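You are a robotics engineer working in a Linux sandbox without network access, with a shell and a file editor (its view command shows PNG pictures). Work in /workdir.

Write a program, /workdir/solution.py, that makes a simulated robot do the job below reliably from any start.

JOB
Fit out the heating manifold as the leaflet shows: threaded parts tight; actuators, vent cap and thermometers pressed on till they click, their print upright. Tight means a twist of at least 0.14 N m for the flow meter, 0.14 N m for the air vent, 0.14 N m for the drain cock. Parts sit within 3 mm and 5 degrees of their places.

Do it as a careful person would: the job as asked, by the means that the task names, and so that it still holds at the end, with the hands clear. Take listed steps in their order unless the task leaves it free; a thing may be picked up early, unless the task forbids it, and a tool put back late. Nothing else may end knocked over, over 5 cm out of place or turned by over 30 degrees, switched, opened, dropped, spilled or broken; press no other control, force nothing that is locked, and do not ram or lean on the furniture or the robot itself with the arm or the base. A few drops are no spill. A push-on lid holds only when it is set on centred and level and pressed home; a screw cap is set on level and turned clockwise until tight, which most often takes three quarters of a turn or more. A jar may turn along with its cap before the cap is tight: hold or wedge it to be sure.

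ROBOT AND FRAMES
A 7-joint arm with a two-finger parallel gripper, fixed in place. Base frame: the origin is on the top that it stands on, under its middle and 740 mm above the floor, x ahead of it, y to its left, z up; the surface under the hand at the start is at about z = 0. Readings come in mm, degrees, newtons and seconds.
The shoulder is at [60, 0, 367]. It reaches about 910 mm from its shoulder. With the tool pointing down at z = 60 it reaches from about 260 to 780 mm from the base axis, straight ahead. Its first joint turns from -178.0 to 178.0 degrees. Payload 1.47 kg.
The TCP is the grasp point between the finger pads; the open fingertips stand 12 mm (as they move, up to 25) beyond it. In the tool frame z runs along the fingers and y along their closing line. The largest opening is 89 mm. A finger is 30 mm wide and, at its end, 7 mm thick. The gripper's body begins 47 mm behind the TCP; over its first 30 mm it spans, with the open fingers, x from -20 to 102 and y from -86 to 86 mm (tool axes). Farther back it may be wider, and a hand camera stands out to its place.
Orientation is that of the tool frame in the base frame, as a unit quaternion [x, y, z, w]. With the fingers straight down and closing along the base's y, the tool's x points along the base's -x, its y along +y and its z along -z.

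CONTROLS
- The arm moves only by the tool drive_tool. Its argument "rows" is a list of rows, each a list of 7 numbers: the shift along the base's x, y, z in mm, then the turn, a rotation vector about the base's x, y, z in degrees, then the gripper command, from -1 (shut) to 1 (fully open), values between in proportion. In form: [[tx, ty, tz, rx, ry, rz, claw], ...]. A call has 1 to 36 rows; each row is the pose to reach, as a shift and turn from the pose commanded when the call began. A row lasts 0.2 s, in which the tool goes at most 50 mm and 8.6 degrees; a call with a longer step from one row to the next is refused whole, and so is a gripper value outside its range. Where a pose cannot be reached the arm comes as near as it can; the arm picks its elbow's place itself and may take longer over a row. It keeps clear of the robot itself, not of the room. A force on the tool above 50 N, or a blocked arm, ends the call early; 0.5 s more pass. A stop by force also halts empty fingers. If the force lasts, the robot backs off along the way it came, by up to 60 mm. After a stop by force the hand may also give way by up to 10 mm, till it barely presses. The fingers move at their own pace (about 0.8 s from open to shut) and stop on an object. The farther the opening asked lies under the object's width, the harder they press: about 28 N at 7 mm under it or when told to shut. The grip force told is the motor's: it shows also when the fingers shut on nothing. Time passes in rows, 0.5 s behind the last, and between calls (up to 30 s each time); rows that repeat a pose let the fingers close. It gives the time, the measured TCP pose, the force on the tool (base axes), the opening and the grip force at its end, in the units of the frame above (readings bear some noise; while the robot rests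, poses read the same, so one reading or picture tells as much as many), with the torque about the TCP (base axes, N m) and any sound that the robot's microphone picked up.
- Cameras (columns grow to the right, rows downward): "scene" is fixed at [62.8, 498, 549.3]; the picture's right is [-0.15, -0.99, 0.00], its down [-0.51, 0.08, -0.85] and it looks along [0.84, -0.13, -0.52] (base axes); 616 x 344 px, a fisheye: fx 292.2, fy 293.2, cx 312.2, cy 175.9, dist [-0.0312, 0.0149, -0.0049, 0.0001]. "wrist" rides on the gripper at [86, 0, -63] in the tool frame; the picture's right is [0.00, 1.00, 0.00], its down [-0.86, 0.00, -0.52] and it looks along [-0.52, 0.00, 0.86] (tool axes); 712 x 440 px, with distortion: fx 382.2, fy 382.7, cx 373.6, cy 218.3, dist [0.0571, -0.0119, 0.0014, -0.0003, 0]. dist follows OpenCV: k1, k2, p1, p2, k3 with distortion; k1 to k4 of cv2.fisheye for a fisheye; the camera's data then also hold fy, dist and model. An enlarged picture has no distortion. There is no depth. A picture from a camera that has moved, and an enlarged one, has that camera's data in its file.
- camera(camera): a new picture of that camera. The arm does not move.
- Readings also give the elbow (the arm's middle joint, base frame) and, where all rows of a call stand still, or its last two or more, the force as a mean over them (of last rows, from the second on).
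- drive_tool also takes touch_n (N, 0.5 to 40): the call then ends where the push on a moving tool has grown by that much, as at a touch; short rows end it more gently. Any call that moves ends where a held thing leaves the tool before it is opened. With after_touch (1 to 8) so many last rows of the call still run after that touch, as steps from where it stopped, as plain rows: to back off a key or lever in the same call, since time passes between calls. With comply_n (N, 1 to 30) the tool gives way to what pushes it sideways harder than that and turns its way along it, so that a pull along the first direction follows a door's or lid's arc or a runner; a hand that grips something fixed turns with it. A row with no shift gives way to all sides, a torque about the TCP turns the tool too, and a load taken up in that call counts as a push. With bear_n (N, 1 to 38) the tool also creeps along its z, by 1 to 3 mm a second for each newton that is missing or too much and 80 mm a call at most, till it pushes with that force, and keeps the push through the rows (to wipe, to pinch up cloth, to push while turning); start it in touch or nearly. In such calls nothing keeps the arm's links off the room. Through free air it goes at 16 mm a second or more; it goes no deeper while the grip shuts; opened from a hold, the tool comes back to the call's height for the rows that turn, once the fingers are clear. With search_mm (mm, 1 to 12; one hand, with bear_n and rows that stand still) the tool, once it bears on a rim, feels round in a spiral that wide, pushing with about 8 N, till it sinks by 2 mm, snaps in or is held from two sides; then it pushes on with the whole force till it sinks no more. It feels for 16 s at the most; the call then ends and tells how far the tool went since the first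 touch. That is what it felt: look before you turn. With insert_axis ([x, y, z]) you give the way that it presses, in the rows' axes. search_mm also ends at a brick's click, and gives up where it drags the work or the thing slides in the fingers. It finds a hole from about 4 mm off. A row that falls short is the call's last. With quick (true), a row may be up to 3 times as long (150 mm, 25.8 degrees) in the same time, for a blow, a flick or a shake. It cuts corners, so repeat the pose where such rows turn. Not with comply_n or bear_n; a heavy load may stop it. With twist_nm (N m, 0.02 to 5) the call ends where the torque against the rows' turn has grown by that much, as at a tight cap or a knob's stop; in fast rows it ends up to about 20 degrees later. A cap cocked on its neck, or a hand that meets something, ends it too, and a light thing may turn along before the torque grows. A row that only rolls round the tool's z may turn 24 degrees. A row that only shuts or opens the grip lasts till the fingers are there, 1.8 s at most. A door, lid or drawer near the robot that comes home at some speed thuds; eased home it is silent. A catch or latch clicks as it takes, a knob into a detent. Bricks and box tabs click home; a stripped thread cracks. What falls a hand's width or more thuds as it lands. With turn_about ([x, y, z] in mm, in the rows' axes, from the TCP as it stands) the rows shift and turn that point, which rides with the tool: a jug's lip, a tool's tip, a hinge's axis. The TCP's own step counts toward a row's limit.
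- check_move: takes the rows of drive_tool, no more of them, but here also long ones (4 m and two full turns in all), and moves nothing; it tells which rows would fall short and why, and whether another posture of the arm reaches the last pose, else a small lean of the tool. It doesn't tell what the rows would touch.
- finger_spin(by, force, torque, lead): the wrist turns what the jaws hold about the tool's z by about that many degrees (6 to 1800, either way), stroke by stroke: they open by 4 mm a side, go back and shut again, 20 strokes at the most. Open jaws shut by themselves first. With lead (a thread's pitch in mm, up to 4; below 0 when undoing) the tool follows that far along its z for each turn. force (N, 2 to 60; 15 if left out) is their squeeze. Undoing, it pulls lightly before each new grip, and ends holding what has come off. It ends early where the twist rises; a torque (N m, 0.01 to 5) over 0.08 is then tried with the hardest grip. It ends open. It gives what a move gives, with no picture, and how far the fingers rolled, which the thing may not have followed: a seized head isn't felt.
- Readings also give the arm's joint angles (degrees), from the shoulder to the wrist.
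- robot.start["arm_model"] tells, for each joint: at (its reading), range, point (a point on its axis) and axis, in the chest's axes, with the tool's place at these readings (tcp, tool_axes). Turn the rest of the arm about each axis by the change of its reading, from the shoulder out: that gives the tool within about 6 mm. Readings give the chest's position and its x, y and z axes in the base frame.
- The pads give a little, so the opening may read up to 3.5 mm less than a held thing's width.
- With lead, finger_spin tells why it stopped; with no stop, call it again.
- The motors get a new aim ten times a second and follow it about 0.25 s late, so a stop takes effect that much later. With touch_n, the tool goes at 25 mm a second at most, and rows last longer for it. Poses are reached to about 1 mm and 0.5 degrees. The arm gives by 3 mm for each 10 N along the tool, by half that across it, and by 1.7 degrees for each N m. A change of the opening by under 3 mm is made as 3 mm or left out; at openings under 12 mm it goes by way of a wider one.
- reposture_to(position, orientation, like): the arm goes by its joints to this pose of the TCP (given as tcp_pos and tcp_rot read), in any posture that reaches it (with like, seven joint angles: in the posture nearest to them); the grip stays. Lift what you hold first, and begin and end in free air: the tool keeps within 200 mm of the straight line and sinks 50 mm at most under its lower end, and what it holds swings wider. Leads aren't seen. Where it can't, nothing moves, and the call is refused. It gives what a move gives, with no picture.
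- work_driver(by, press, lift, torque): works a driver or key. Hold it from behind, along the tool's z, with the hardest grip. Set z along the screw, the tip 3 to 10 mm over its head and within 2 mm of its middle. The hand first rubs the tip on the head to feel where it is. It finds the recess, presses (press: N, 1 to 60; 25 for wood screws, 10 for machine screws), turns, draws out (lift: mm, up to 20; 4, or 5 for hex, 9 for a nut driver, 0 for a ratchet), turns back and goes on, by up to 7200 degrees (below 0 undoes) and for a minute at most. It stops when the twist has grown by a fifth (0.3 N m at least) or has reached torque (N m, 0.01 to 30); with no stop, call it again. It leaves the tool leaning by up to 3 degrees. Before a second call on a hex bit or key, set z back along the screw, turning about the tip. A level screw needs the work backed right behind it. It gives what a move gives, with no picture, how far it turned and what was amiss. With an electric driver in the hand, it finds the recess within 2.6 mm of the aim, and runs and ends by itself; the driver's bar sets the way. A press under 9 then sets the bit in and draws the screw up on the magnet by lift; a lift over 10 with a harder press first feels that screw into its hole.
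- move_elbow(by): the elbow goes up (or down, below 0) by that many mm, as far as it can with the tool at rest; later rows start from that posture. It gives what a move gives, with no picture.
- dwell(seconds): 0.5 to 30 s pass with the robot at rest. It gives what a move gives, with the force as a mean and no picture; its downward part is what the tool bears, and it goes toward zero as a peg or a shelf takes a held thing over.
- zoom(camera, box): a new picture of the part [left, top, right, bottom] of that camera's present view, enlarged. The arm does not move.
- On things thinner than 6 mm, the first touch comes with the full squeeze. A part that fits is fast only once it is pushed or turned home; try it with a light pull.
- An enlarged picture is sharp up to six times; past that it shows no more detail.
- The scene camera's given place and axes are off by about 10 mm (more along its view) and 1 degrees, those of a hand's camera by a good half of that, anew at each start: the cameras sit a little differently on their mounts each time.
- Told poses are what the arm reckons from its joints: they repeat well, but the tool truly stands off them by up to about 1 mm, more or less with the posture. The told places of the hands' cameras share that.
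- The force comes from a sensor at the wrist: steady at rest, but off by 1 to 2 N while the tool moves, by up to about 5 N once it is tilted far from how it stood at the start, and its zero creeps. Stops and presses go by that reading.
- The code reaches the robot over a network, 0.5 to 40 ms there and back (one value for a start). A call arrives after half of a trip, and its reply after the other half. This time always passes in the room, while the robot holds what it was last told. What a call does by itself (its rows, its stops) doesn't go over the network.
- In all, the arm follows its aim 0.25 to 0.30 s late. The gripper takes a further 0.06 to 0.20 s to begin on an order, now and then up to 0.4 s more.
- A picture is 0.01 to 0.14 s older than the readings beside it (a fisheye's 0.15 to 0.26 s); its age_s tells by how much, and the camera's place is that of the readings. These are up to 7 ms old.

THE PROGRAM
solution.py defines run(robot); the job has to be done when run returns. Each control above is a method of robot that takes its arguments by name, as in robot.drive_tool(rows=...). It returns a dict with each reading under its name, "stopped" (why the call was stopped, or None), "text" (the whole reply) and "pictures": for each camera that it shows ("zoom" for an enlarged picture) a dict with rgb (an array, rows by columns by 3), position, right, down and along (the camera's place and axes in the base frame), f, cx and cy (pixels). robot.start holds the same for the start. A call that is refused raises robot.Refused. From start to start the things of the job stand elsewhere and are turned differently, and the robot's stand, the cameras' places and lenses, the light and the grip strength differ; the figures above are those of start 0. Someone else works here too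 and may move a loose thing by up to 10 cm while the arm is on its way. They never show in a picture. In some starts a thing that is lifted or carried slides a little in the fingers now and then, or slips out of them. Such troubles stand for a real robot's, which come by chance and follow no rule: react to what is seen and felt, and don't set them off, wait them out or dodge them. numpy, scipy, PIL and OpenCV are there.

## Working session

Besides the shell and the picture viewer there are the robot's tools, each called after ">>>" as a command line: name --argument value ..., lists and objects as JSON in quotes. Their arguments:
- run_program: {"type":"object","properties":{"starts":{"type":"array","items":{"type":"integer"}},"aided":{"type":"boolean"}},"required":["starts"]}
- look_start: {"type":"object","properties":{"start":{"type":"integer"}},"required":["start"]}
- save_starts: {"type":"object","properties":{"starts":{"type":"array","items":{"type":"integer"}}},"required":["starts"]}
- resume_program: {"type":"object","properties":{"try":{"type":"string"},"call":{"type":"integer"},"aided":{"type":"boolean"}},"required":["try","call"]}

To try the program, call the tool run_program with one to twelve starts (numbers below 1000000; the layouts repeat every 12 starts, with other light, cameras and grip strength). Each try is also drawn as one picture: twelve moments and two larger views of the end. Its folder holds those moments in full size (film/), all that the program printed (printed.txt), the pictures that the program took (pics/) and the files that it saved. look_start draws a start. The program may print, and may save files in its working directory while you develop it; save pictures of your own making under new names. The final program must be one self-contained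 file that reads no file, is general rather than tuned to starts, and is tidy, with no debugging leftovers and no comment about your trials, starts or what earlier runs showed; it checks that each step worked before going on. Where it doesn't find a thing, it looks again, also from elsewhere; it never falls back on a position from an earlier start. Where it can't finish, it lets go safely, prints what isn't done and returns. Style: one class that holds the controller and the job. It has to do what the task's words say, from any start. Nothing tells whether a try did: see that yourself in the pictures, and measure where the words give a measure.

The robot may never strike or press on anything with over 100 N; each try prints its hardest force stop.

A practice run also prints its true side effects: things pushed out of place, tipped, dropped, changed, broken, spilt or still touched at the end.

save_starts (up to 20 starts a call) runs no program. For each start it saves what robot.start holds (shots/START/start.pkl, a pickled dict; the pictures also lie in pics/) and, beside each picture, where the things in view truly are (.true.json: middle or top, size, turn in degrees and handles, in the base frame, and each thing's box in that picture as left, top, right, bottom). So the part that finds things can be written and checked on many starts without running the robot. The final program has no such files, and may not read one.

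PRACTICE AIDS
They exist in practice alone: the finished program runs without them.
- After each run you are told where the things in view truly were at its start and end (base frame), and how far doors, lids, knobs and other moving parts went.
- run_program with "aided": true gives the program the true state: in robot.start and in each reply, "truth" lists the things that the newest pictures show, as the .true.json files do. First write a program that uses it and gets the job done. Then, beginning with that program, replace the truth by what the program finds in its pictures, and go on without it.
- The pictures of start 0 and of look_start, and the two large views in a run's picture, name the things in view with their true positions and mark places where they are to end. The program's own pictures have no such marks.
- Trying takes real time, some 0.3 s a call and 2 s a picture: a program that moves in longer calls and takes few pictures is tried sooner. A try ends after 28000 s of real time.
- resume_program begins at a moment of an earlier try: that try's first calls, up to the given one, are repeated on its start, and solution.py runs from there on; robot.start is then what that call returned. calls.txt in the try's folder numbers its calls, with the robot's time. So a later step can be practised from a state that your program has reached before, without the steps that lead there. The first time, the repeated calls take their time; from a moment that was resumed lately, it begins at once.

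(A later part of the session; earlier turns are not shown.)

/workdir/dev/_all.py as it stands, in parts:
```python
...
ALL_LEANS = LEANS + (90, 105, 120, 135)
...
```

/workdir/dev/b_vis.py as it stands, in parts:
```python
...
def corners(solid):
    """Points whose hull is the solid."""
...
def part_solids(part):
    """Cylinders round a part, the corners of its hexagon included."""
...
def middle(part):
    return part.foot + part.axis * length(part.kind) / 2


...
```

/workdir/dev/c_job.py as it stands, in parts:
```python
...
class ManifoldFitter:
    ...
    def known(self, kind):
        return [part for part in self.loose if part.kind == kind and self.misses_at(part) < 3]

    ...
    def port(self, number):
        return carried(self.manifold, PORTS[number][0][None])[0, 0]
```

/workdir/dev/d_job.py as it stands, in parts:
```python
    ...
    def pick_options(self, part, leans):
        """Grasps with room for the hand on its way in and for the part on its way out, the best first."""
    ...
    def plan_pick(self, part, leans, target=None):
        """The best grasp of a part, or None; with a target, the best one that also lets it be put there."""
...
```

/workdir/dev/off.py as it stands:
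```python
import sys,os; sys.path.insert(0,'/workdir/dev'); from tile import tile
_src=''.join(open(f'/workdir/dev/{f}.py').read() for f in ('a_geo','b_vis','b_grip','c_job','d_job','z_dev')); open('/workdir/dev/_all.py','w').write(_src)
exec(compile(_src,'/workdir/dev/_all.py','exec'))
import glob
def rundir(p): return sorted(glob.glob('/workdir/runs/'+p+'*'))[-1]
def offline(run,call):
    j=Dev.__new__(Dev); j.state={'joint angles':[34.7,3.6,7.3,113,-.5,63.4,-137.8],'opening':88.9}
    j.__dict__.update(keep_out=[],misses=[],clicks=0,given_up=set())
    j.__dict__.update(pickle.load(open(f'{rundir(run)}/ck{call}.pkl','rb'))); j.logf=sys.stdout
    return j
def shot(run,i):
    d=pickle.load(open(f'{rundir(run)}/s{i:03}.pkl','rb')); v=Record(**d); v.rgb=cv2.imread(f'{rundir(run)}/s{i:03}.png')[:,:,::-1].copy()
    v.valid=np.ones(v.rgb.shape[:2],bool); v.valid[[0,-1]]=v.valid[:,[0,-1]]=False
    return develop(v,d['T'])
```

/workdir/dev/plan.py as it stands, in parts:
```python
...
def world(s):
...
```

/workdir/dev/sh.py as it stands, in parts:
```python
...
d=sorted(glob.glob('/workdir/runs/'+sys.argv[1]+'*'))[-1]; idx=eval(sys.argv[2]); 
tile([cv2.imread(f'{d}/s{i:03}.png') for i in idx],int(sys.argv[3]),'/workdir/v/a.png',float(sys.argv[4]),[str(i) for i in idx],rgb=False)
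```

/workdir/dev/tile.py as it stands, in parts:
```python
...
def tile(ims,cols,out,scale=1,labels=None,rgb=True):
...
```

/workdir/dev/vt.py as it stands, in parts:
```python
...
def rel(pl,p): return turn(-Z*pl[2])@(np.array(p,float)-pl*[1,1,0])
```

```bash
    d=pickle.load(open(f'{rundir(run)}/s{i:03}.pkl','rb')); v=Record(**d); v.rgb=cv2.imread(f'{rundir(run)}/s{i:03}.png')[:,:,::-1].copy()
    v.valid=np.ones(v.rgb.shape[:2],bool); v.valid[[0,-1]]=v.valid[:,[0,-1]]=False
    return develop(v,d['T'])
E
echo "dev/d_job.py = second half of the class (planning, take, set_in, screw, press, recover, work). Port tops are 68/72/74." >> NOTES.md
cat > dev/plan.py <<'E'
# offline plan of the whole job on the 12 layouts
exec(open('/workdir/dev/off.py').read())
_v=open('/workdir/dev/vt.py').read().split('\n'); exec(_v[0]); exec('\n'.join(_v[2:]))
def world(s):
    f=f'/workdir/dev/world{s}.pkl'
    j=offline('015',29)
    if not os.path.exists(f):
        L,V,pl,lf,H,TR=scene(s)
        j.manifold=pl; j.loose=[]; j.fitted=[]
        j.room=ROBOT_STAND + bench_solids(pl) + manifold_solids(pl) + leaflet_solids(lf)+[holder_solid(h) for h in H]
        for v in V: j.note_parts(v)
        def err(p): return min([np.linalg.norm(middle(p)[:2]-t['centre'][:2]) for t in TR if t['name']==p.kind]+[999])
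        print(s,'found',len(j.loose),'false',[(p.kind,middle(p).round()) for p in j.loose if err(p)>8],'missing',j.missing(),'err',np.mean([err(p) for p in j.loose if err(p)<8]))
        pickle.dump((pl,lf,H,[p for p in j.loose if err(p)<8]),open(f,'wb'))
    pl,lf,H,j.loose=pickle.load(open(f,'rb')); j.manifold=pl; j.fitted=[]
    j.room=ROBOT_STAND + bench_solids(pl) + manifold_solids(pl) + leaflet_solids(lf)+[holder_solid(h) for h in H]
    return j
def simulate(s):
    j=world(s); out=[]
    def go(q):
        w=j.route(q)
        if w is None: out.append('NOROUTE')
        j.state['joint angles']=q
    j.go=go
    j.set_fingers=lambda o: j.state.update(opening=o)
    def take(part,plan):
        j.set_fingers(plan.opening); go(plan.postures[1]); j.forget(part); j.held=plan.hold; j.state.update({'opening':plan.hold.width,'joint angles':plan.postures[2]})
        out.append(f'{plan.hold.lean}/{plan.hold.flip}:{plan.cost:.0f},{plan.total:.0f}')
    def put_down(ts):
        for t in ts:
            p=j.plan_place(j.held,t)
            if p: break
        go(p.postures[1]); j.loose.append(Record(kind=j.held.kind,foot=p.foot,axis=p.frame[:,2],tilt=t.tilt,trust=0)); out.append(f'ASIDE({j.held.kind},{t.tilt})'); j.held=None; j.state['joint angles']=p.postures[2]
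    j.take=take; j.put_down=put_down; j.search=lambda *a:False
    steps=[Record(kind=k,port=p,part=None) for k,p in STEPS]; t0=time.time()
    j.make_room(steps)
    for st in steps:
        out.append('| '+st.kind.split()[-1][:4]); fit=FITS[st.kind]
        st.part=Record(kind=st.kind,foot=j.port(st.port)+Z*fit.home,axis=Z)
        try:
            j.fetch(st); p=j.plan_place(j.held,j.port_target(st)); go(p.postures[1]); j.held=None; j.state['joint angles']=p.postures[2]
        except Trouble as e: out.append('!!'+str(e))
        j.fitted.append(st.part)
        try:
            h=hold_of(st.kind,0,0)
            if fit.finish in('screw','dial'): out.append('s%d'%j.stand_over(st.part.foot+h.pos,h.width+(16 if fit.finish=='screw' else 10),(120,90,60,45,30,15))[1])
            j.stand_over(st.part.foot+Z*(fit.top+24),fit.straddle)
        except Trouble as e: out.append('!!'+str(e))
    print(s,f'{time.time()-t0:.0f}s',' '.join(out),flush=True)
if __name__=='__main__':
    for s in sys.argv[1:]: simulate(int(s))
E
export OMP_NUM_THREADS=1; (python3 dev/plan.py 11 0 1 2 3 4 > v/p1.txt 2>&1 &) ; sleep 1; timeout 570 python3 dev/plan.py 5 6 7 8 9 10 > v/p2.txt 2>&1; cat v/p1.txt v/p2.txt
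```

```text
11 found 17 false [('drain cock', array([498., 550.,  13.]))] missing [] err 1.2592851005425216
Traceback (most recent call last):
  File "/workdir/dev/plan.py", line 51, in <module>
    for s in sys.argv[1:]: simulate(int(s))
                           ~~~~~~~~^^^^^^^^
  File "/workdir/dev/plan.py", line 41, in simulate
    j.fetch(st); p=j.plan_place(j.held,j.port_target(st)); go(p.postures[1]); j.held=None; j.state['joint angles']=p.postures[2]
    ~~~~~~~^^^^
  File "/workdir/dev/_all.py", line 1416, in fetch
    if not self.known(step.kind) and not self.search(lambda: self.known(step.kind), self.pos * [1, 1, 0]):
                                                                                    ^^^^^^^^
  File "/workdir/dev/_all.py", line 943, in pos
    return np.array(self.state['tcp_pos'], float)
                    ~~~~~~~~~~^^^^^^^^^^^
KeyError: 'tcp_pos'
5 found 17 false [] missing [] err 1.7460515106799743
5 23s | mete 45/0:14,194 s120 | mete 65/1:16,212 s120 | mete 65/1:46,266 s120 | ring 0/0:0,75 | ring 0/0:0,119 | ring 55/1:17,219 | cock 75/0:11,152 s120 | vent !!the hand cannot get at the air vent s120 | cap 0/0:8,90 | inse 0/0:10,116 | inse 0/0:10,105 | inse 0/0:40,120 | actu 55/0:17,130 | actu 75/0:11,141 | actu 75/0:20,160 | ther 0/0:0,88 s90 | ther 0/0:0,112 s120
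6 found 17 false [] missing [] err 1.0406019461778162
6 21s | mete 65/1:16,154 s120 | mete 65/0:16,185 s120 | mete 105/1:18,186 ASIDE(flow meter,96) 55/0:15,178 s120 | ring 0/0:0,83 | ring 0/0:0,133 | ring 0/0:0,114 | cock 65/0:23,134 s120 | vent 55/1:8,178 s120 | cap 0/0:8,147 | inse 0/0:10,176 | inse 0/0:10,190 | inse 0/0:10,182 | actu 45/0:7,225 | actu 55/0:35,241 | actu 75/0:20,216 | ther 0/0:6,156 s90 | ther 0/0:0,96 s120
7 found 17 false [] missing [] err 0.9759521863639806
7 21s | mete 55/0:15,142 s120 | mete 55/0:15,147 s120 | mete 45/0:14,158 s120 | ring 15/0:44,105 | ring 0/0:0,112 | ring 0/0:0,114 | cock 45/0:7,128 s120 | vent 90/0:39,219 ASIDE(air vent,88) 65/0:10,94 s120 | cap 0/0:8,106 | inse 15/0:22,148 | inse 0/0:10,198 | inse 0/0:10,181 | actu 55/0:24,169 | actu 45/0:35,239 | actu 65/0:20,282 | ther 0/0:0,137 s90 | ther 0/0:0,80 s120
8 found 17 false [] missing [] err 1.0774494442050284
8 29s 0/0:61,253 ASIDE(valve insert,0) 90/0:79,250 ASIDE(flow meter,96) | mete 55/0:15,132 s120 | mete 65/0:47,225 s120 | mete 65/0:46,191 s120 | ring 0/0:0,126 | ring 0/0:0,123 | ring 0/0:0,161 | cock NOROUTE 45/0:7,186 NOROUTE !!there is no room for the hand | vent 75/1:11,194 s120 | cap 15/0:17,200 | inse 0/0:10,231 | inse 0/0:10,205 | inse 0/0:10,204 | actu 30/0:33,182 | actu 55/1:8,200 ASIDE(actuator,0) 0/0:0,231 | actu 90/0:14,175 ASIDE(actuator,90) 45/0:7,188 | ther 0/0:0,118 s90 | ther 15/0:7,63 s120
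9 found 18 false [('drain cock', array([ 82., 509.,  28.]))] missing [] err 1.703729890732126
9 23s | mete 45/0:14,137 s120 | mete 55/0:15,205 s120 | mete 75/1:34,292 s120 | ring 0/0:0,91 | ring 15/1:7,137 | ring 15/1:7,139 | cock 45/0:7,148 s120 | vent 65/1:10,260 s120 | cap 30/0:27,180 | inse 15/0:22,128 | inse 0/0:10,181 | inse 15/1:43,164 | actu 45/0:35,190 | actu 55/0:8,196 | actu 65/0:36,188 | ther 0/0:0,91 s90 | ther 0/0:0,95 s120
10 found 17 false [] missing [] err 1.4611710310060724
10 26s | mete 55/0:15,147 s120 | mete 45/0:14,148 s120 | mete 90/0:16,146 ASIDE(flow meter,96) 45/0:14,153 s120 | ring 0/0:0,97 | ring 0/0:0,98 | ring 0/0:0,95 | cock 55/0:8,139 s120 | vent 55/1:20,217 s120 | cap 0/0:8,138 | inse 0/0:10,182 | inse 0/0:10,191 | inse !!the hand cannot get at the valve insert | actu 55/0:17,185 | actu 45/0:16,196 | actu 65/0:56,253 | ther 0/0:0,130 s90 | ther 0/0:0,81 s120
```

```bash
cd /workdir && sed -i 's/\[p for p in j.loose if err(p)<8\]),open/[p for p in j.loose if err(p)<8 or len(j.known(p.kind))<=j.to_fit(p.kind)]),open/; s/    j=world(s); out=\[\]/    j=world(s); out=[]; j.state["tcp_pos"]=[400,0,300]/' dev/plan.py && rm dev/world11.pkl; export OMP_NUM_THREADS=1; (python3 dev/plan.py 11 0 1 > v/p1.txt 2>&1 &) ; timeout 570 python3 dev/plan.py 2 3 4 > v/p2.txt 2>&1; sleep 15; cat v/p1.txt v/p2.txt
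cat > dev/t.py <<'E'
__name__='x'; exec(open('/workdir/dev/plan.py').read())
def draw(j,sc=0.8):
    im=np.full((640,640,3),255,np.uint8)
    def px(p): return np.c_[320-(p[:,1]-150)*sc*0.8, 560-p[:,0]*sc].astype(np.int32)
    for so in j.room:
        if so[12:15].max()<400: cv2.polylines(im,[cv2.convexHull(px(corners(so)))],True,(120,120,120),1)
    for p in j.loose:
        for so in part_solids(p): cv2.polylines(im,[cv2.convexHull(px(corners(so)))],True,(255,0,0),1)
        cv2.putText(im,p.kind.split()[-1][:4],tuple(int(x) for x in px(middle(p)[None])[0]+12),0,.4,(0,0,255))
    return im
for s,k in ((5,'air vent'),(10,'valve insert'),(8,'valve insert')):
    j=world(s); print(s,j.manifold)
    for p in j.known(k): print('  ',p.foot,p.axis,rel(j.manifold,middle(p)),p.tilt,len(j.pick_options(p,ALL_LEANS)), j.plan_pick(p,ALL_LEANS) is not None)
print(world(8).port(5))
tile([draw(world(s)) for s in (5,8,10)],3,'/workdir/v/a.png',.8)
E
python3 dev/t.py
```

```text
11 found 17 false [('drain cock', array([498., 550.,  13.]))] missing [] err 1.2592851005425216
11 24s 120/1:69,230 ASIDE(flow meter,96) | mete 55/0:15,182 s120 | mete 45/0:14,185 s120 | mete 65/0:16,208 s120 | ring 0/0:0,85 | ring 0/0:0,69 | ring 15/1:7,133 | cock 75/0:23,252 s120 | vent 65/1:20,232 s120 | cap 0/0:8,116 | inse 15/0:22,150 | inse 0/0:10,180 | inse 15/1:42,181 | actu 45/0:7,170 | actu 55/0:8,195 | actu 75/0:20,168 | ther 0/0:0,83 s90 | ther 0/0:0,108 s120
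0 found 17 false [('air vent', array([536., 175.,  32.]))] missing ['valve insert'] err 1.0253923933034432
0 26s 0/0:42,162 ASIDE(red thermometer,0) 75/1:48,163 ASIDE(air vent,88) 120/0:97,218 ASIDE(actuator,90) | mete 55/0:15,146 s120 | mete 65/1:35,219 s120 | mete 105/0:34,144 ASIDE(flow meter,96) 55/0:15,164 s120 | ring 0/0:0,74 | ring 0/0:0,74 | ring 0/0:0,88 | cock 75/0:11,150 s120 | vent 55/0:8,170 s120 | cap 0/0:8,80 | inse 15/0:22,115 | inse 0/0:10,98 | inse !!no valve insert was found | actu 75/0:11,114 | actu 45/0:19,163 | actu 75/0:36,180 | ther 0/0:0,86 s90 | ther 0/0:0,67 s120
1 found 17 false [] missing [] err 1.2914670380041047
1 26s 105/1:56,186 ASIDE(air vent,88) | mete 75/1:16,162 s120 | mete 65/0:16,185 s120 | mete 65/0:16,182 s120 | ring 0/0:0,110 | ring 0/0:0,121 | ring 0/0:0,143 | cock 45/0:7,125 s120 | vent 55/1:8,192 s120 | cap 0/0:27,120 | inse 15/0:60,171 | inse 0/0:10,194 | inse 0/0:10,191 | actu 45/0:7,221 | actu 65/0:10,158 | actu 75/0:32,214 | ther 0/0:0,192 s90 | ther 0/0:0,171 s120
2 found 17 false [] missing [] err 1.1574075020681307
2 23s | mete 65/1:16,153 s120 | mete 65/0:16,197 s120 | mete 105/0:18,96 ASIDE(flow meter,96) 55/0:15,144 s120 | ring 0/0:0,94 | ring 0/0:0,82 | ring 0/0:0,84 | cock 65/0:17,161 s120 | vent 65/0:20,251 s120 | cap 0/0:8,128 | inse 15/0:22,116 | inse 0/0:10,165 | inse 0/0:10,95 | actu 0/0:0,158 | actu 55/0:8,201 | actu 105/0:35,131 ASIDE(actuator,90) 55/0:8,129 | ther 0/0:0,98 s90 | ther 0/0:0,86 s120
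3 found 17 false [] missing [] err 1.1694023790897021
3 19s | mete 75/1:16,188 s120 | mete 75/0:34,305 s120 | mete !!the hand cannot get at the flow meter s120 | ring 0/0:0,97 | ring 0/0:0,104 | ring 0/0:0,117 | cock 75/1:11,185 s120 | vent 65/1:38,237 s120 | cap 0/0:8,131 | inse 0/0:10,177 | inse 0/0:10,190 | inse 0/0:10,187 | actu 55/1:8,210 | actu 45/0:35,235 | actu 65/0:19,266 | ther 0/0:0,128 s90 | ther 0/0:0,86 s120
4 found 17 false [] missing [] err 2.059875138983793
4 26s | mete 45/0:14,138 s120 | mete 55/0:15,149 s120 | mete 45/0:29,202 s120 | ring 0/0:0,92 | ring 0/0:0,106 | ring !!the hand cannot get at the lock ring | cock 75/1:29,189 s120 | vent 65/0:10,200 s120 | cap 30/0:27,173 | inse 0/0:10,157 | inse 0/0:10,171 | inse 0/0:10,124 | actu 0/0:0,153 | actu 55/0:8,184 | actu 55/0:8,159 | ther 0/0:0,92 s90 | ther 15/0:17,81 s120
5 [400.35  24.78 -44.88]
   [454.26  97.01  15.76] [0.86 0.51 0.03] [ -4.96 119.71  16.86] 88 0 False
10 [265.52 100.79   0.09]
   [ 385.96 -299.81    0.  ] [0. 0. 1.] [ 119.8 -400.8   14.5] 0 124 True
   [ 111.3  -312.69    0.  ] [0. 0. 1.] [-154.88 -413.23   14.5 ] 0 133 True
   [283.06  74.62   0.  ] [0. 0. 1.] [ 17.5  -26.19  14.5 ] 0 0 False
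8 [216.16 150.21   0.04]
   [218.25 133.76   0.  ] [0. 0. 1.] [  2.08 -16.45  14.5 ] 0 2 True
   [ 169.37 -312.72    0.  ] [0. 0. 1.] [ -47.11 -462.9    14.5 ] 0 115 True
   [ 411.62 -145.64    0.  ] [0. 0. 1.] [ 195.26 -295.98   14.5 ] 0 93 True
[168.24  30.18  68.  ]
```

View /workdir/v/a.png

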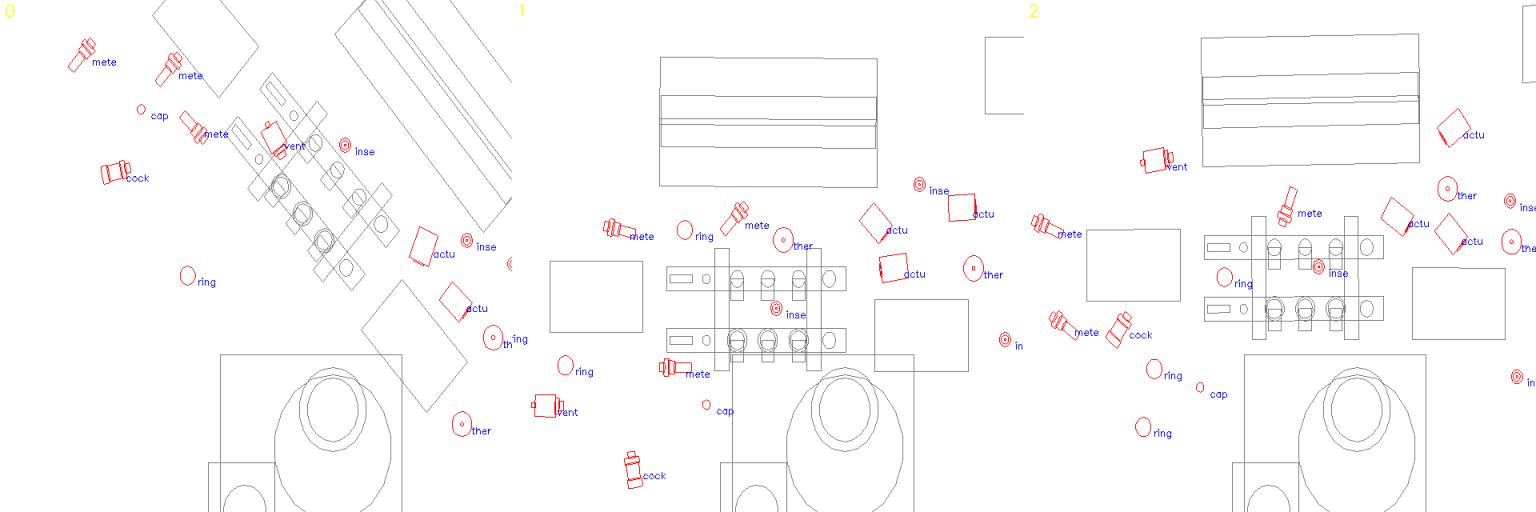

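```bash
cd /workdir && wc -l dev/*.py && cat m mk.sh lg
```

```text
EXP 021/022: insert is a progressive press fit: in grip 9N->foot 70, 16N->66, fingertip ~26N -> home foot 57 (no sound). thermometer: first bump at foot 71 (~18N), 62 at 22N, 'heard: snap' at ~28N -> foot 58 top 87. bear_n overshoots (52N stop) at break-through; pushing down gives radial-outward lateral force (~0.4*F) -> null it. Actuator on unseated insert tips over. After bear the commanded pose stays ~0.4mm/N lower.
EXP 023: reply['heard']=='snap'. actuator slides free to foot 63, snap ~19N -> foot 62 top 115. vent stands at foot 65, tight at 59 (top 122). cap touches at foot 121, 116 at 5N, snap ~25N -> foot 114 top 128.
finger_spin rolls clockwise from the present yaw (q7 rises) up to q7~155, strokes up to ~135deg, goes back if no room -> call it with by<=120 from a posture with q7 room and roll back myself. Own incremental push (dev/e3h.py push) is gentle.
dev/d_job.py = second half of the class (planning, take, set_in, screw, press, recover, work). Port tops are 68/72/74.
  1730 dev/_all.py
   216 dev/a_geo.py
    93 dev/b_grip.py
   569 dev/b_vis.py
    49 dev/base.py
   356 dev/c_job.py
    28 dev/cal1.py
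    30 dev/cal2.py
    17 dev/cal3.py
   444 dev/d_job.py
    12 dev/data.py
    22 dev/e1.py
    13 dev/e2.py
    93 dev/e3.py
    81 dev/e3h.py
     7 dev/e4.py
    45 dev/kin.py
    16 dev/mos.py
    14 dev/off.py
    51 dev/plan.py
    31 dev/prof.py
     4 dev/sh.py
    15 dev/t.py
    10 dev/t2.py
    13 dev/tile.py
    31 dev/vt.py
    52 dev/z_dev.py
  4042 total
#!/bin/bash
cd /workdir; ./mk.sh dev/a_geo.py dev/b_vis.py dev/b_grip.py dev/c_job.py dev/d_job.py dev/z_dev.py dev/$1.py; python3 -c "import solution"
#!/bin/bash
cat "$@" > /workdir/solution.py
#!/bin/bash
# lg RUN [from] [to]: compact log
d=$(ls -d /workdir/runs/$1* | tail -1)
python3 - "$d/log.txt" "${2:-0}" "${3:-99999}" <<'P'
import sys,re
on=int(sys.argv[2])==0
for l in open(sys.argv[1]):
    m=re.match(r'(\d+) ',l)
    if m: on=int(sys.argv[2])<=int(m[1])<=int(sys.argv[3])
    if " shot " in l: continue
    l=re.sub(r"stops so far: . the hardest at \d+ N|stops so far: ., the hardest at \d+ N|T \[[^\]]*\]|g \d+.\d \|","",l)
    l=re.sub(r"size: \[[^\]]*\]|.size.: \[[^\]]*\],","",l)
    if not on or ('repos' in l and l.rstrip().endswith('|')): continue
    l=re.sub(r"mean force: \[[^\]]*\]",'',l); l=re.sub(r"'insert_axis': \[[^\]]*\], ",'',l); l=re.sub(r"the commanded pose now.*?got",'',l)
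    l=l.replace("'",'').replace('.0,',',').replace('.0]',']').replace(', ',' ').replace('-0 ','0 ').replace('last: ','').replace('the force on the tool changed by as much as was asked','touch')
    print(re.sub(' +',' ',l.rstrip())[:int(330)])
P
```

```bash
cd /workdir && cat dev/a_geo.py
```

```text
"""Fits out the heating manifold with one arm and its wrist camera.

Lengths are in mm and angles in degrees.  A part's pose is the middle of its foot and the direction
of its axis.  The manifold's frame has x from the blue bar to the red one and y along the bars,
towards the ball valves.
"""
from functools import lru_cache
from types import SimpleNamespace as Record

import cv2
import numpy as np
from scipy.optimize import least_squares
from scipy.spatial.transform import Rotation

X, Y, Z = np.eye(3)


# ---------------------------------------------------------------- rotations

def unit(v):
    v = np.asarray(v, float)
    return v / np.maximum(np.linalg.norm(v, axis=-1, keepdims=True), 1e-12)


def turn(vector):
    """Rotation matrix of a rotation vector in degrees."""
    return Rotation.from_rotvec(vector, degrees=True).as_matrix()


def turn_between(a, b):
    """Rotation vector in degrees that takes orientation a to orientation b."""
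    return Rotation.from_matrix(b @ a.T).as_rotvec(degrees=True)


def angle(a, b):
    return np.degrees(np.arccos(np.clip(unit(a) @ unit(b), -1, 1)))


def heading(degrees):
    return np.array([np.cos(np.radians(degrees)), np.sin(np.radians(degrees)), 0])


def bearing(v):
    return np.degrees(np.arctan2(v[1], v[0]))


def frame_along(z):
    """Some right-handed frame whose third axis is z."""
    x = unit(np.cross(Y if abs(z[1]) < 0.9 else X, z))
    return np.c_[x, np.cross(z, x), z]


def tool_down(yaw, pitch=0):
    """Fingers down with the camera on the side of bearing yaw; a positive pitch lifts the camera."""
    return turn(Z * yaw) @ np.diag([1.0, -1, -1]) @ turn(Y * pitch)


def about_y(a):
    c, s, o, z = np.cos(a), np.sin(a), np.ones_like(a), np.zeros_like(a)
    return np.stack([c, z, s, z, o, z, -s, z, c], -1).reshape(*np.shape(a), 3, 3)


def about_z(a):
    c, s, o, z = np.cos(a), np.sin(a), np.ones_like(a), np.zeros_like(a)
    return np.stack([c, -s, z, s, c, z, z, z, o], -1).reshape(*np.shape(a), 3, 3)


# ---------------------------------------------------------------- the arm

SHOULDER = np.array([60.0, 0, 367])
UPPER_ARM = np.array([52.5, 0, 293])
FOREARM = np.array([-77.5, 0, 342.5])
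WRIST_TO_TCP = np.array([-76, 0, 246.8])
FLANGE = np.diag([-1.0, -1, 1])
JOINT_LOW = np.array([-170, -108, -170, 32, -171, -85, -170])
JOINT_HIGH = np.array([170, 108, 170, 176, 171, 118, 170])
FULL_OPENING = 88.9

UPPER_SPHERES = np.array([[0, 0, 90, 62], [0, 0, 150, 56], [15, 0, 210, 56], [52, 35, 293, 54], [52, -35, 293, 54]])
FOREARM_SPHERES = np.array([[-55, 0, 45, 60], [-77, 0, 110, 48], [-77, 0, 170, 46], [-77, 0, 225, 48], [-77, 0, 280, 54]])
WRIST_SPHERES = np.array([[0, 28, 0, 44], [0, -28, 0, 44], [-38, 0, 0, 44], [-76, 0, 5, 43], [-76, 0, 45, 42], [-76, 0, 80, 41]])


def link_frames(q):
    """Orientation and origin of upper arm, forearm, wrist and tool; q may be a stack of postures."""
    q = np.radians(q).T
    upper = about_z(q[0]) @ about_y(q[1]) @ about_z(q[2])
    fore = upper @ about_y(q[3])
    wrist = fore @ about_z(q[4]) @ about_y(q[5])
    elbow_at = SHOULDER + upper @ UPPER_ARM
    wrist_at = elbow_at + fore @ FOREARM
    return [(upper, SHOULDER + 0 * elbow_at), (fore, elbow_at), (wrist, wrist_at),
            (wrist @ about_z(q[6]) @ FLANGE, wrist_at + wrist @ WRIST_TO_TCP)]


def postures(pos, rot, step=2.5):
    """All postures that reach a tool pose, in closed form, for a sweep of the last joint."""
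    q7 = np.radians(np.arange(JOINT_LOW[6], JOINT_HIGH[6], step))
    wrist = rot @ FLANGE @ about_z(-q7)
    reach = pos - wrist @ WRIST_TO_TCP - SHOULDER
    a, b = np.linalg.norm(UPPER_ARM), np.linalg.norm(FOREARM)
    found = []
    with np.errstate(invalid='ignore'):
        bend = np.arccos(((reach ** 2).sum(1) - a * a - b * b) / (2 * a * b))
        q4 = bend + np.arctan2(UPPER_ARM[0], UPPER_ARM[2]) - np.arctan2(FOREARM[0], FOREARM[2])
        in_fore = about_y(-q4) @ UPPER_ARM + FOREARM
        in_wrist = np.einsum('nij,ni->nj', wrist, reach)
        spread = np.arccos(in_fore[:, 2] / np.hypot(in_wrist[:, 0], in_wrist[:, 2]))
        for side in (1, -1):
            q6 = (np.arctan2(-in_wrist[:, 0], in_wrist[:, 2]) + side * spread + np.pi) % (2 * np.pi) - np.pi
            rolled = wrist @ about_y(-q6)
            local = np.einsum('nij,ni->nj', rolled, reach) / in_fore[:, :1]
            q5 = np.arctan2(-local[:, 1], local[:, 0])
            upper = rolled @ about_z(-q5) @ about_y(-q4)
            for s in (1, -1):
                found.append(np.c_[np.arctan2(s * upper[:, 1, 2], s * upper[:, 0, 2]), s * np.arccos(upper[:, 2, 2]),
                                   np.arctan2(s * upper[:, 2, 1], -s * upper[:, 2, 0]), q4, q5, q6, q7])
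        q = np.degrees(np.vstack(found))
        return q[((q > JOINT_LOW) & (q < JOINT_HIGH)).all(1)]


def follow(q, pos, rot):
    """The posture that the arm drifts into when it drives from q to a nearby tool pose, or None."""
    q = np.array(q, float)
    for _ in range(40):
        (upper, _), (fore, elbow), (wrist, wrist_at), (tool, tcp) = link_frames(q)
        error = np.r_[(pos - tcp) / 300, np.radians(turn_between(tool, rot))]
        if np.abs(error).max() < 1e-3:
            return q if ((q > JOINT_LOW - 3) & (q < JOINT_HIGH + 3)).all() else None
        axes = np.array([Z, heading(q[0] + 90), upper[:, 2], upper[:, 1], fore[:, 2], wrist[:, 1], tool[:, 2]])
        points = np.array([SHOULDER, SHOULDER, SHOULDER, elbow, wrist_at, wrist_at, tcp])
        jacobian = np.r_[np.cross(axes, tcp - points).T / 300, axes.T]
        change = np.degrees(jacobian.T @ np.linalg.solve(jacobian @ jacobian.T + 1e-4 * np.eye(6), error))
        q += change * min(1, 8 / np.abs(change).max())
    return None


def awkwardness(q):
    """How far postures are from an elbow-up one with room in every joint."""
    elbow = link_frames(q)[1][1]
    limits = np.maximum(0, 22 - np.minimum(q - JOINT_LOW, JOINT_HIGH - q)).sum(-1)
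    return (0.25 * (660 - elbow[..., 2]) + 0.35 * np.abs(q[..., 2]) + 0.2 * np.abs(q[..., 4])
            + 0.1 * np.abs(q[..., 6]) + 1.5 * limits + 1.5 * np.maximum(0, 20 - np.abs(q[..., 5])))


def fingertip(opening):
    """How far the fingertips stand beyond the TCP."""
    return np.sqrt(55 ** 2 - (opening / 2 - 9) ** 2) - 29.9


@lru_cache(maxsize=None)
def hand_spheres(opening):
    """Fingers, linkage, body and camera as spheres (x, y, z, radius) in the tool frame."""
    finger = [(x * width, 3.5, back, 3.5) for back, width in ((3, 8), (9, 10.5), (15, 11.5), (21, 11.5))
              for x in (-1, -0.5, 0, 0.5, 1)]
    finger += [(x, 8, back, 8) for back in (28, 37, 46) for x in (-8, 0, 8)]
    finger += [(x, out, back, 12) for out, back in ((17, 54), (24, 63), (32, 78), (28, 92)) for x in (-4, 4)]
    spheres = [(x, side * (opening / 2 + out), fingertip(opening) - back, r)
               for x, out, back, r in finger for side in (1, -1)]
    spheres += [(0, y, -66, 20) for y in (-32, -16, 0, 16, 32)] + [(0, y, -92, 30) for y in (-24, 0, 24)]
    spheres += [(0, 14, -125, 40), (0, -14, -125, 40), (-42, 0, -92, 26), (-42, 0, -115, 26)]
    spheres += [(90, 0, -78, 28), (68, 0, -102, 14), (48, 0, -118, 14)]
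    return np.array(spheres)


# ---------------------------------------------------------------- solids and clearance

def box(middle, half, rot=np.eye(3)):
    return np.r_[middle, np.ravel(rot), half, 0]


def cylinder(foot, axis, low, high, radius):
    return np.r_[foot + axis * (low + high) / 2, frame_along(axis).ravel(), radius, radius, (high - low) / 2, 1]


ROBOT_STAND = [box([4, 42, 86], [142, 177, 19]), cylinder(np.zeros(3), Z, 0, 70, 115),
               cylinder(SHOULDER * [1, 1, 0], Z, 100, 125, 66), cylinder(SHOULDER * [1, 1, 0], Z, 100, 310, 50),
               cylinder(np.array([-100.0, 172, 0]), Z, 100, 760, 42), box([-88, 178, 820], [65, 65, 65])]


def clearance(solids, points, radii, cap=40):
    """Least gap, up to cap, between the solids and each set of spheres in points[set, sphere]."""
    solids = np.asarray(solids)
    flat = points.reshape(-1, 3)
    reach = np.broadcast_to(radii, points.shape[:-1]).ravel()
    gaps = np.full(len(flat), float(cap))
    low, high = flat.min(0) - radii.max() - cap, flat.max(0) + radii.max() + cap
    extent = np.einsum('nij,nj->ni', np.abs(solids[:, 3:12].reshape(-1, 3, 3)), solids[:, 12:15])
    for solid in solids[((solids[:, :3] + extent > low) & (solids[:, :3] - extent < high)).all(1)]:
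        local = np.abs((flat - solid[:3]) @ solid[3:12].reshape(3, 3))
        if solid[15]:
            local[:, 0], local[:, 1] = np.hypot(local[:, 0], local[:, 1]), -1e3
        a, b, c = (local - solid[12:15]).T
        outside = np.sqrt(np.maximum(a, 0) ** 2 + np.maximum(b, 0) ** 2 + np.maximum(c, 0) ** 2)
        np.minimum(gaps, outside + np.minimum(np.maximum(np.maximum(a, b), c), 0) - reach, out=gaps)
    return gaps.reshape(points.shape[:-1]).min(-1)


def carry_spheres(spheres, rot, pos):
    """Middles of spheres that ride with a stack of frames."""
    return spheres[:, :3] @ np.swapaxes(rot, -1, -2) + pos[..., None, :]


def arm_clearance(solids, q, hand):
    """Least gap of the links to the solids, and of wrist and hand to the arm itself, for each posture."""
    frames = link_frames(q)
    upper, fore, wrist, tool = (carry_spheres(s, *f) for s, f in
                                zip((UPPER_SPHERES, FOREARM_SPHERES, WRIST_SPHERES, hand), frames))
    radii = np.r_[UPPER_SPHERES[1:, 3], FOREARM_SPHERES[:, 3], WRIST_SPHERES[:, 3]]
    gap = clearance(solids, np.concatenate([upper[:, 1:], fore, wrist], 1), radii)
    joint = SHOULDER + about_z(np.radians(q[:, 0]))[:, None, :, 1] * np.array([[-25.0], [25]])
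    near = np.concatenate([joint, upper[:, :3], fore[:, :3]], 1)
    near_radii = np.r_[50, 50, UPPER_SPHERES[:3, 3] - 8, FOREARM_SPHERES[:3, 3] - 4]
    far, far_radii = np.concatenate([wrist, tool], 1), np.r_[WRIST_SPHERES[:, 3], hand[:, 3]]
    apart = np.linalg.norm(near[:, :, None] - far[:, None], axis=-1) - near_radii[:, None] - far_radii
    return np.minimum(gap, apart.min((1, 2)))
```

```bash
cd /workdir && cat dev/b_grip.py
```

```text
# ---------------------------------------------------------------- grasps

# width: what the fingers close on, between the heights of band; pad: height of the middle of the grip;
# floor: the fingers stay above it.
GRIPS = {
    'flow meter': Record(width=21, band=(17, 28), pad=24, floor=18.5),
    'drain cock': Record(width=28.5, band=(43, 54), pad=48, floor=20),
    'air vent': Record(width=34.5, band=(21, 55), pad=46, floor=20),
    'actuator': Record(width=40, band=(9, 48), pad=38, floor=12),
    'valve insert': Record(width=22, band=(15, 24), pad=23, floor=16),
    'lock ring': Record(width=30.3, band=(0, 14), pad=11, floor=3),
    'vent cap': Record(width=15, band=(0, 12), pad=11.5, floor=3),
    'red thermometer': Record(width=39, band=(17, 28), pad=25, floor=17),
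    'blue thermometer': Record(width=39, band=(17, 28), pad=25, floor=17),
}
SIDE_GRIPS = {'flow meter': Record(width=15, band=(29, 60), pad=41, floor=31)}
LEANS = (0, 15, 30, 45, 55, 65, 75)
ALL_LEANS = LEANS + (90, 105, 120, 135)
TABLE_TOP = box([0, 0, -100], [2000, 2000, 100])
HOVER = 70


def hold_of(kind, lean, flip):
    """Tool orientation and position in the part's frame, for a hand that leans off the axis towards x."""
    grip, tilt = SIDE_GRIPS.get(kind, GRIPS[kind]) if lean else GRIPS[kind], turn(Y * lean)
    sine, cosine = tilt[0, 2], tilt[2, 2]
    tip = Z * (grip.pad if lean < 90 else np.mean(grip.band)) - 8 * tilt[:, 2]
    if lean < 90:
        tip[2] = max(tip[2], grip.floor + max(11.5 * sine, 15 * sine - 12 * cosine))
    return Record(kind=kind, width=grip.width, band=grip.band, lean=lean, flip=flip,
                  rot=tilt @ tool_down(180 * flip), pos=tip + tilt[:, 2] * fingertip(grip.width))


def contact(hold):
    """The length along which the pads touch a held part."""
    heights = np.arange(*hold.band, 0.5)
    x, _, z = ((heights[:, None] * Z - hold.pos) @ hold.rot).T
    back = fingertip(hold.width) - z
    return 0.5 * ((back > 0.5) & (back < 25) & (np.abs(x) < 8 + 0.5 * np.minimum(back, 12))).sum()


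def part_frames(axis):
    """Frames of a part with that axis, each with its roll off the one whose x points up."""
    up = Z - axis * axis[2]
    if np.linalg.norm(up) < 0.3:
        return [(frame_along(axis) @ turn(Z * roll), 0) for roll in range(0, 360, 15)]
    return [(np.c_[unit(up), np.cross(axis, unit(up)), axis] @ turn(Z * roll), roll) for roll in (0, 15, -15, 30, -30)]


def lowest(spheres, rot, pos):
    return (carry_spheres(spheres, rot, pos)[:, 2] - spheres[:, 3]).min()


def grasps(part, leans):
    """Ways to close the fingers round a part that keep the hand off the table."""
    lying = abs(part.axis[2]) < 0.95
    for lean in leans:
        for flip in (0, 1) if lean or lying else (0,):
            for frame, roll in part_frames(part.axis):
                hold = hold_of(part.kind, lean, flip)
                rot, closed = frame @ hold.rot, hand_spheres(hold.width)
                fingers = np.vstack([closed[:40], hand_spheres(hold.width + 14)[:40]])
                rise = max(0, 1.2 - lowest(fingers, rot, part.foot + frame @ hold.pos))
                hold.pos += X * rise / frame[2, 0] if lying else Z * rise / frame[2, 2]
                pos = part.foot + frame @ hold.pos
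                if rot[2, 2] < -0.25 and contact(hold) > 4 and lowest(closed[40:], rot, pos) > 2:
                    cost = 0.15 * lean + 0.6 * abs(roll) + 1.5 * rise + 5 * max(0, 9 - contact(hold))
                    yield Record(hold=hold, rot=rot, pos=pos, back=-rot[:, 2] * HOVER, cost=cost)


def held_spheres(hold):
    """Spheres in the tool frame that take in a held part."""
    spheres = []
    for band in part_solids(Record(kind=hold.kind, foot=np.zeros(3), axis=Z)):
        radius, half = band[12], band[14]
        size = max(min(radius, half), 3)
        rim = circle(radius - size, 0, np.arange(0, 360, 45))[0] if radius > size + 1 else np.zeros((1, 3))
        for height in np.linspace(size - half, half - size, int(half / size + 0.5)) if half > size else [0]:
            spheres += [(*((band[:3] + Z * height + point - hold.pos) @ hold.rot), size) for point in rim]
    return np.array(spheres)


def sweep_gap(solids, spheres, rot, pos, way, cap=12):
    """Least gap of spheres that ride with the tool while it shifts from pos by way."""
    stops = pos + np.linspace(0, 1, 2 + int(np.linalg.norm(way) / 14))[:, None] * way
    return clearance(solids, carry_spheres(spheres, rot, stops), spheres[:, 3], cap).min()


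def beside(solids, foot):
    """The solids without those that a part with its foot there stands on or in."""
    return solids[np.linalg.norm(solids[:, :2] - foot[:2], axis=1) > 4]
```

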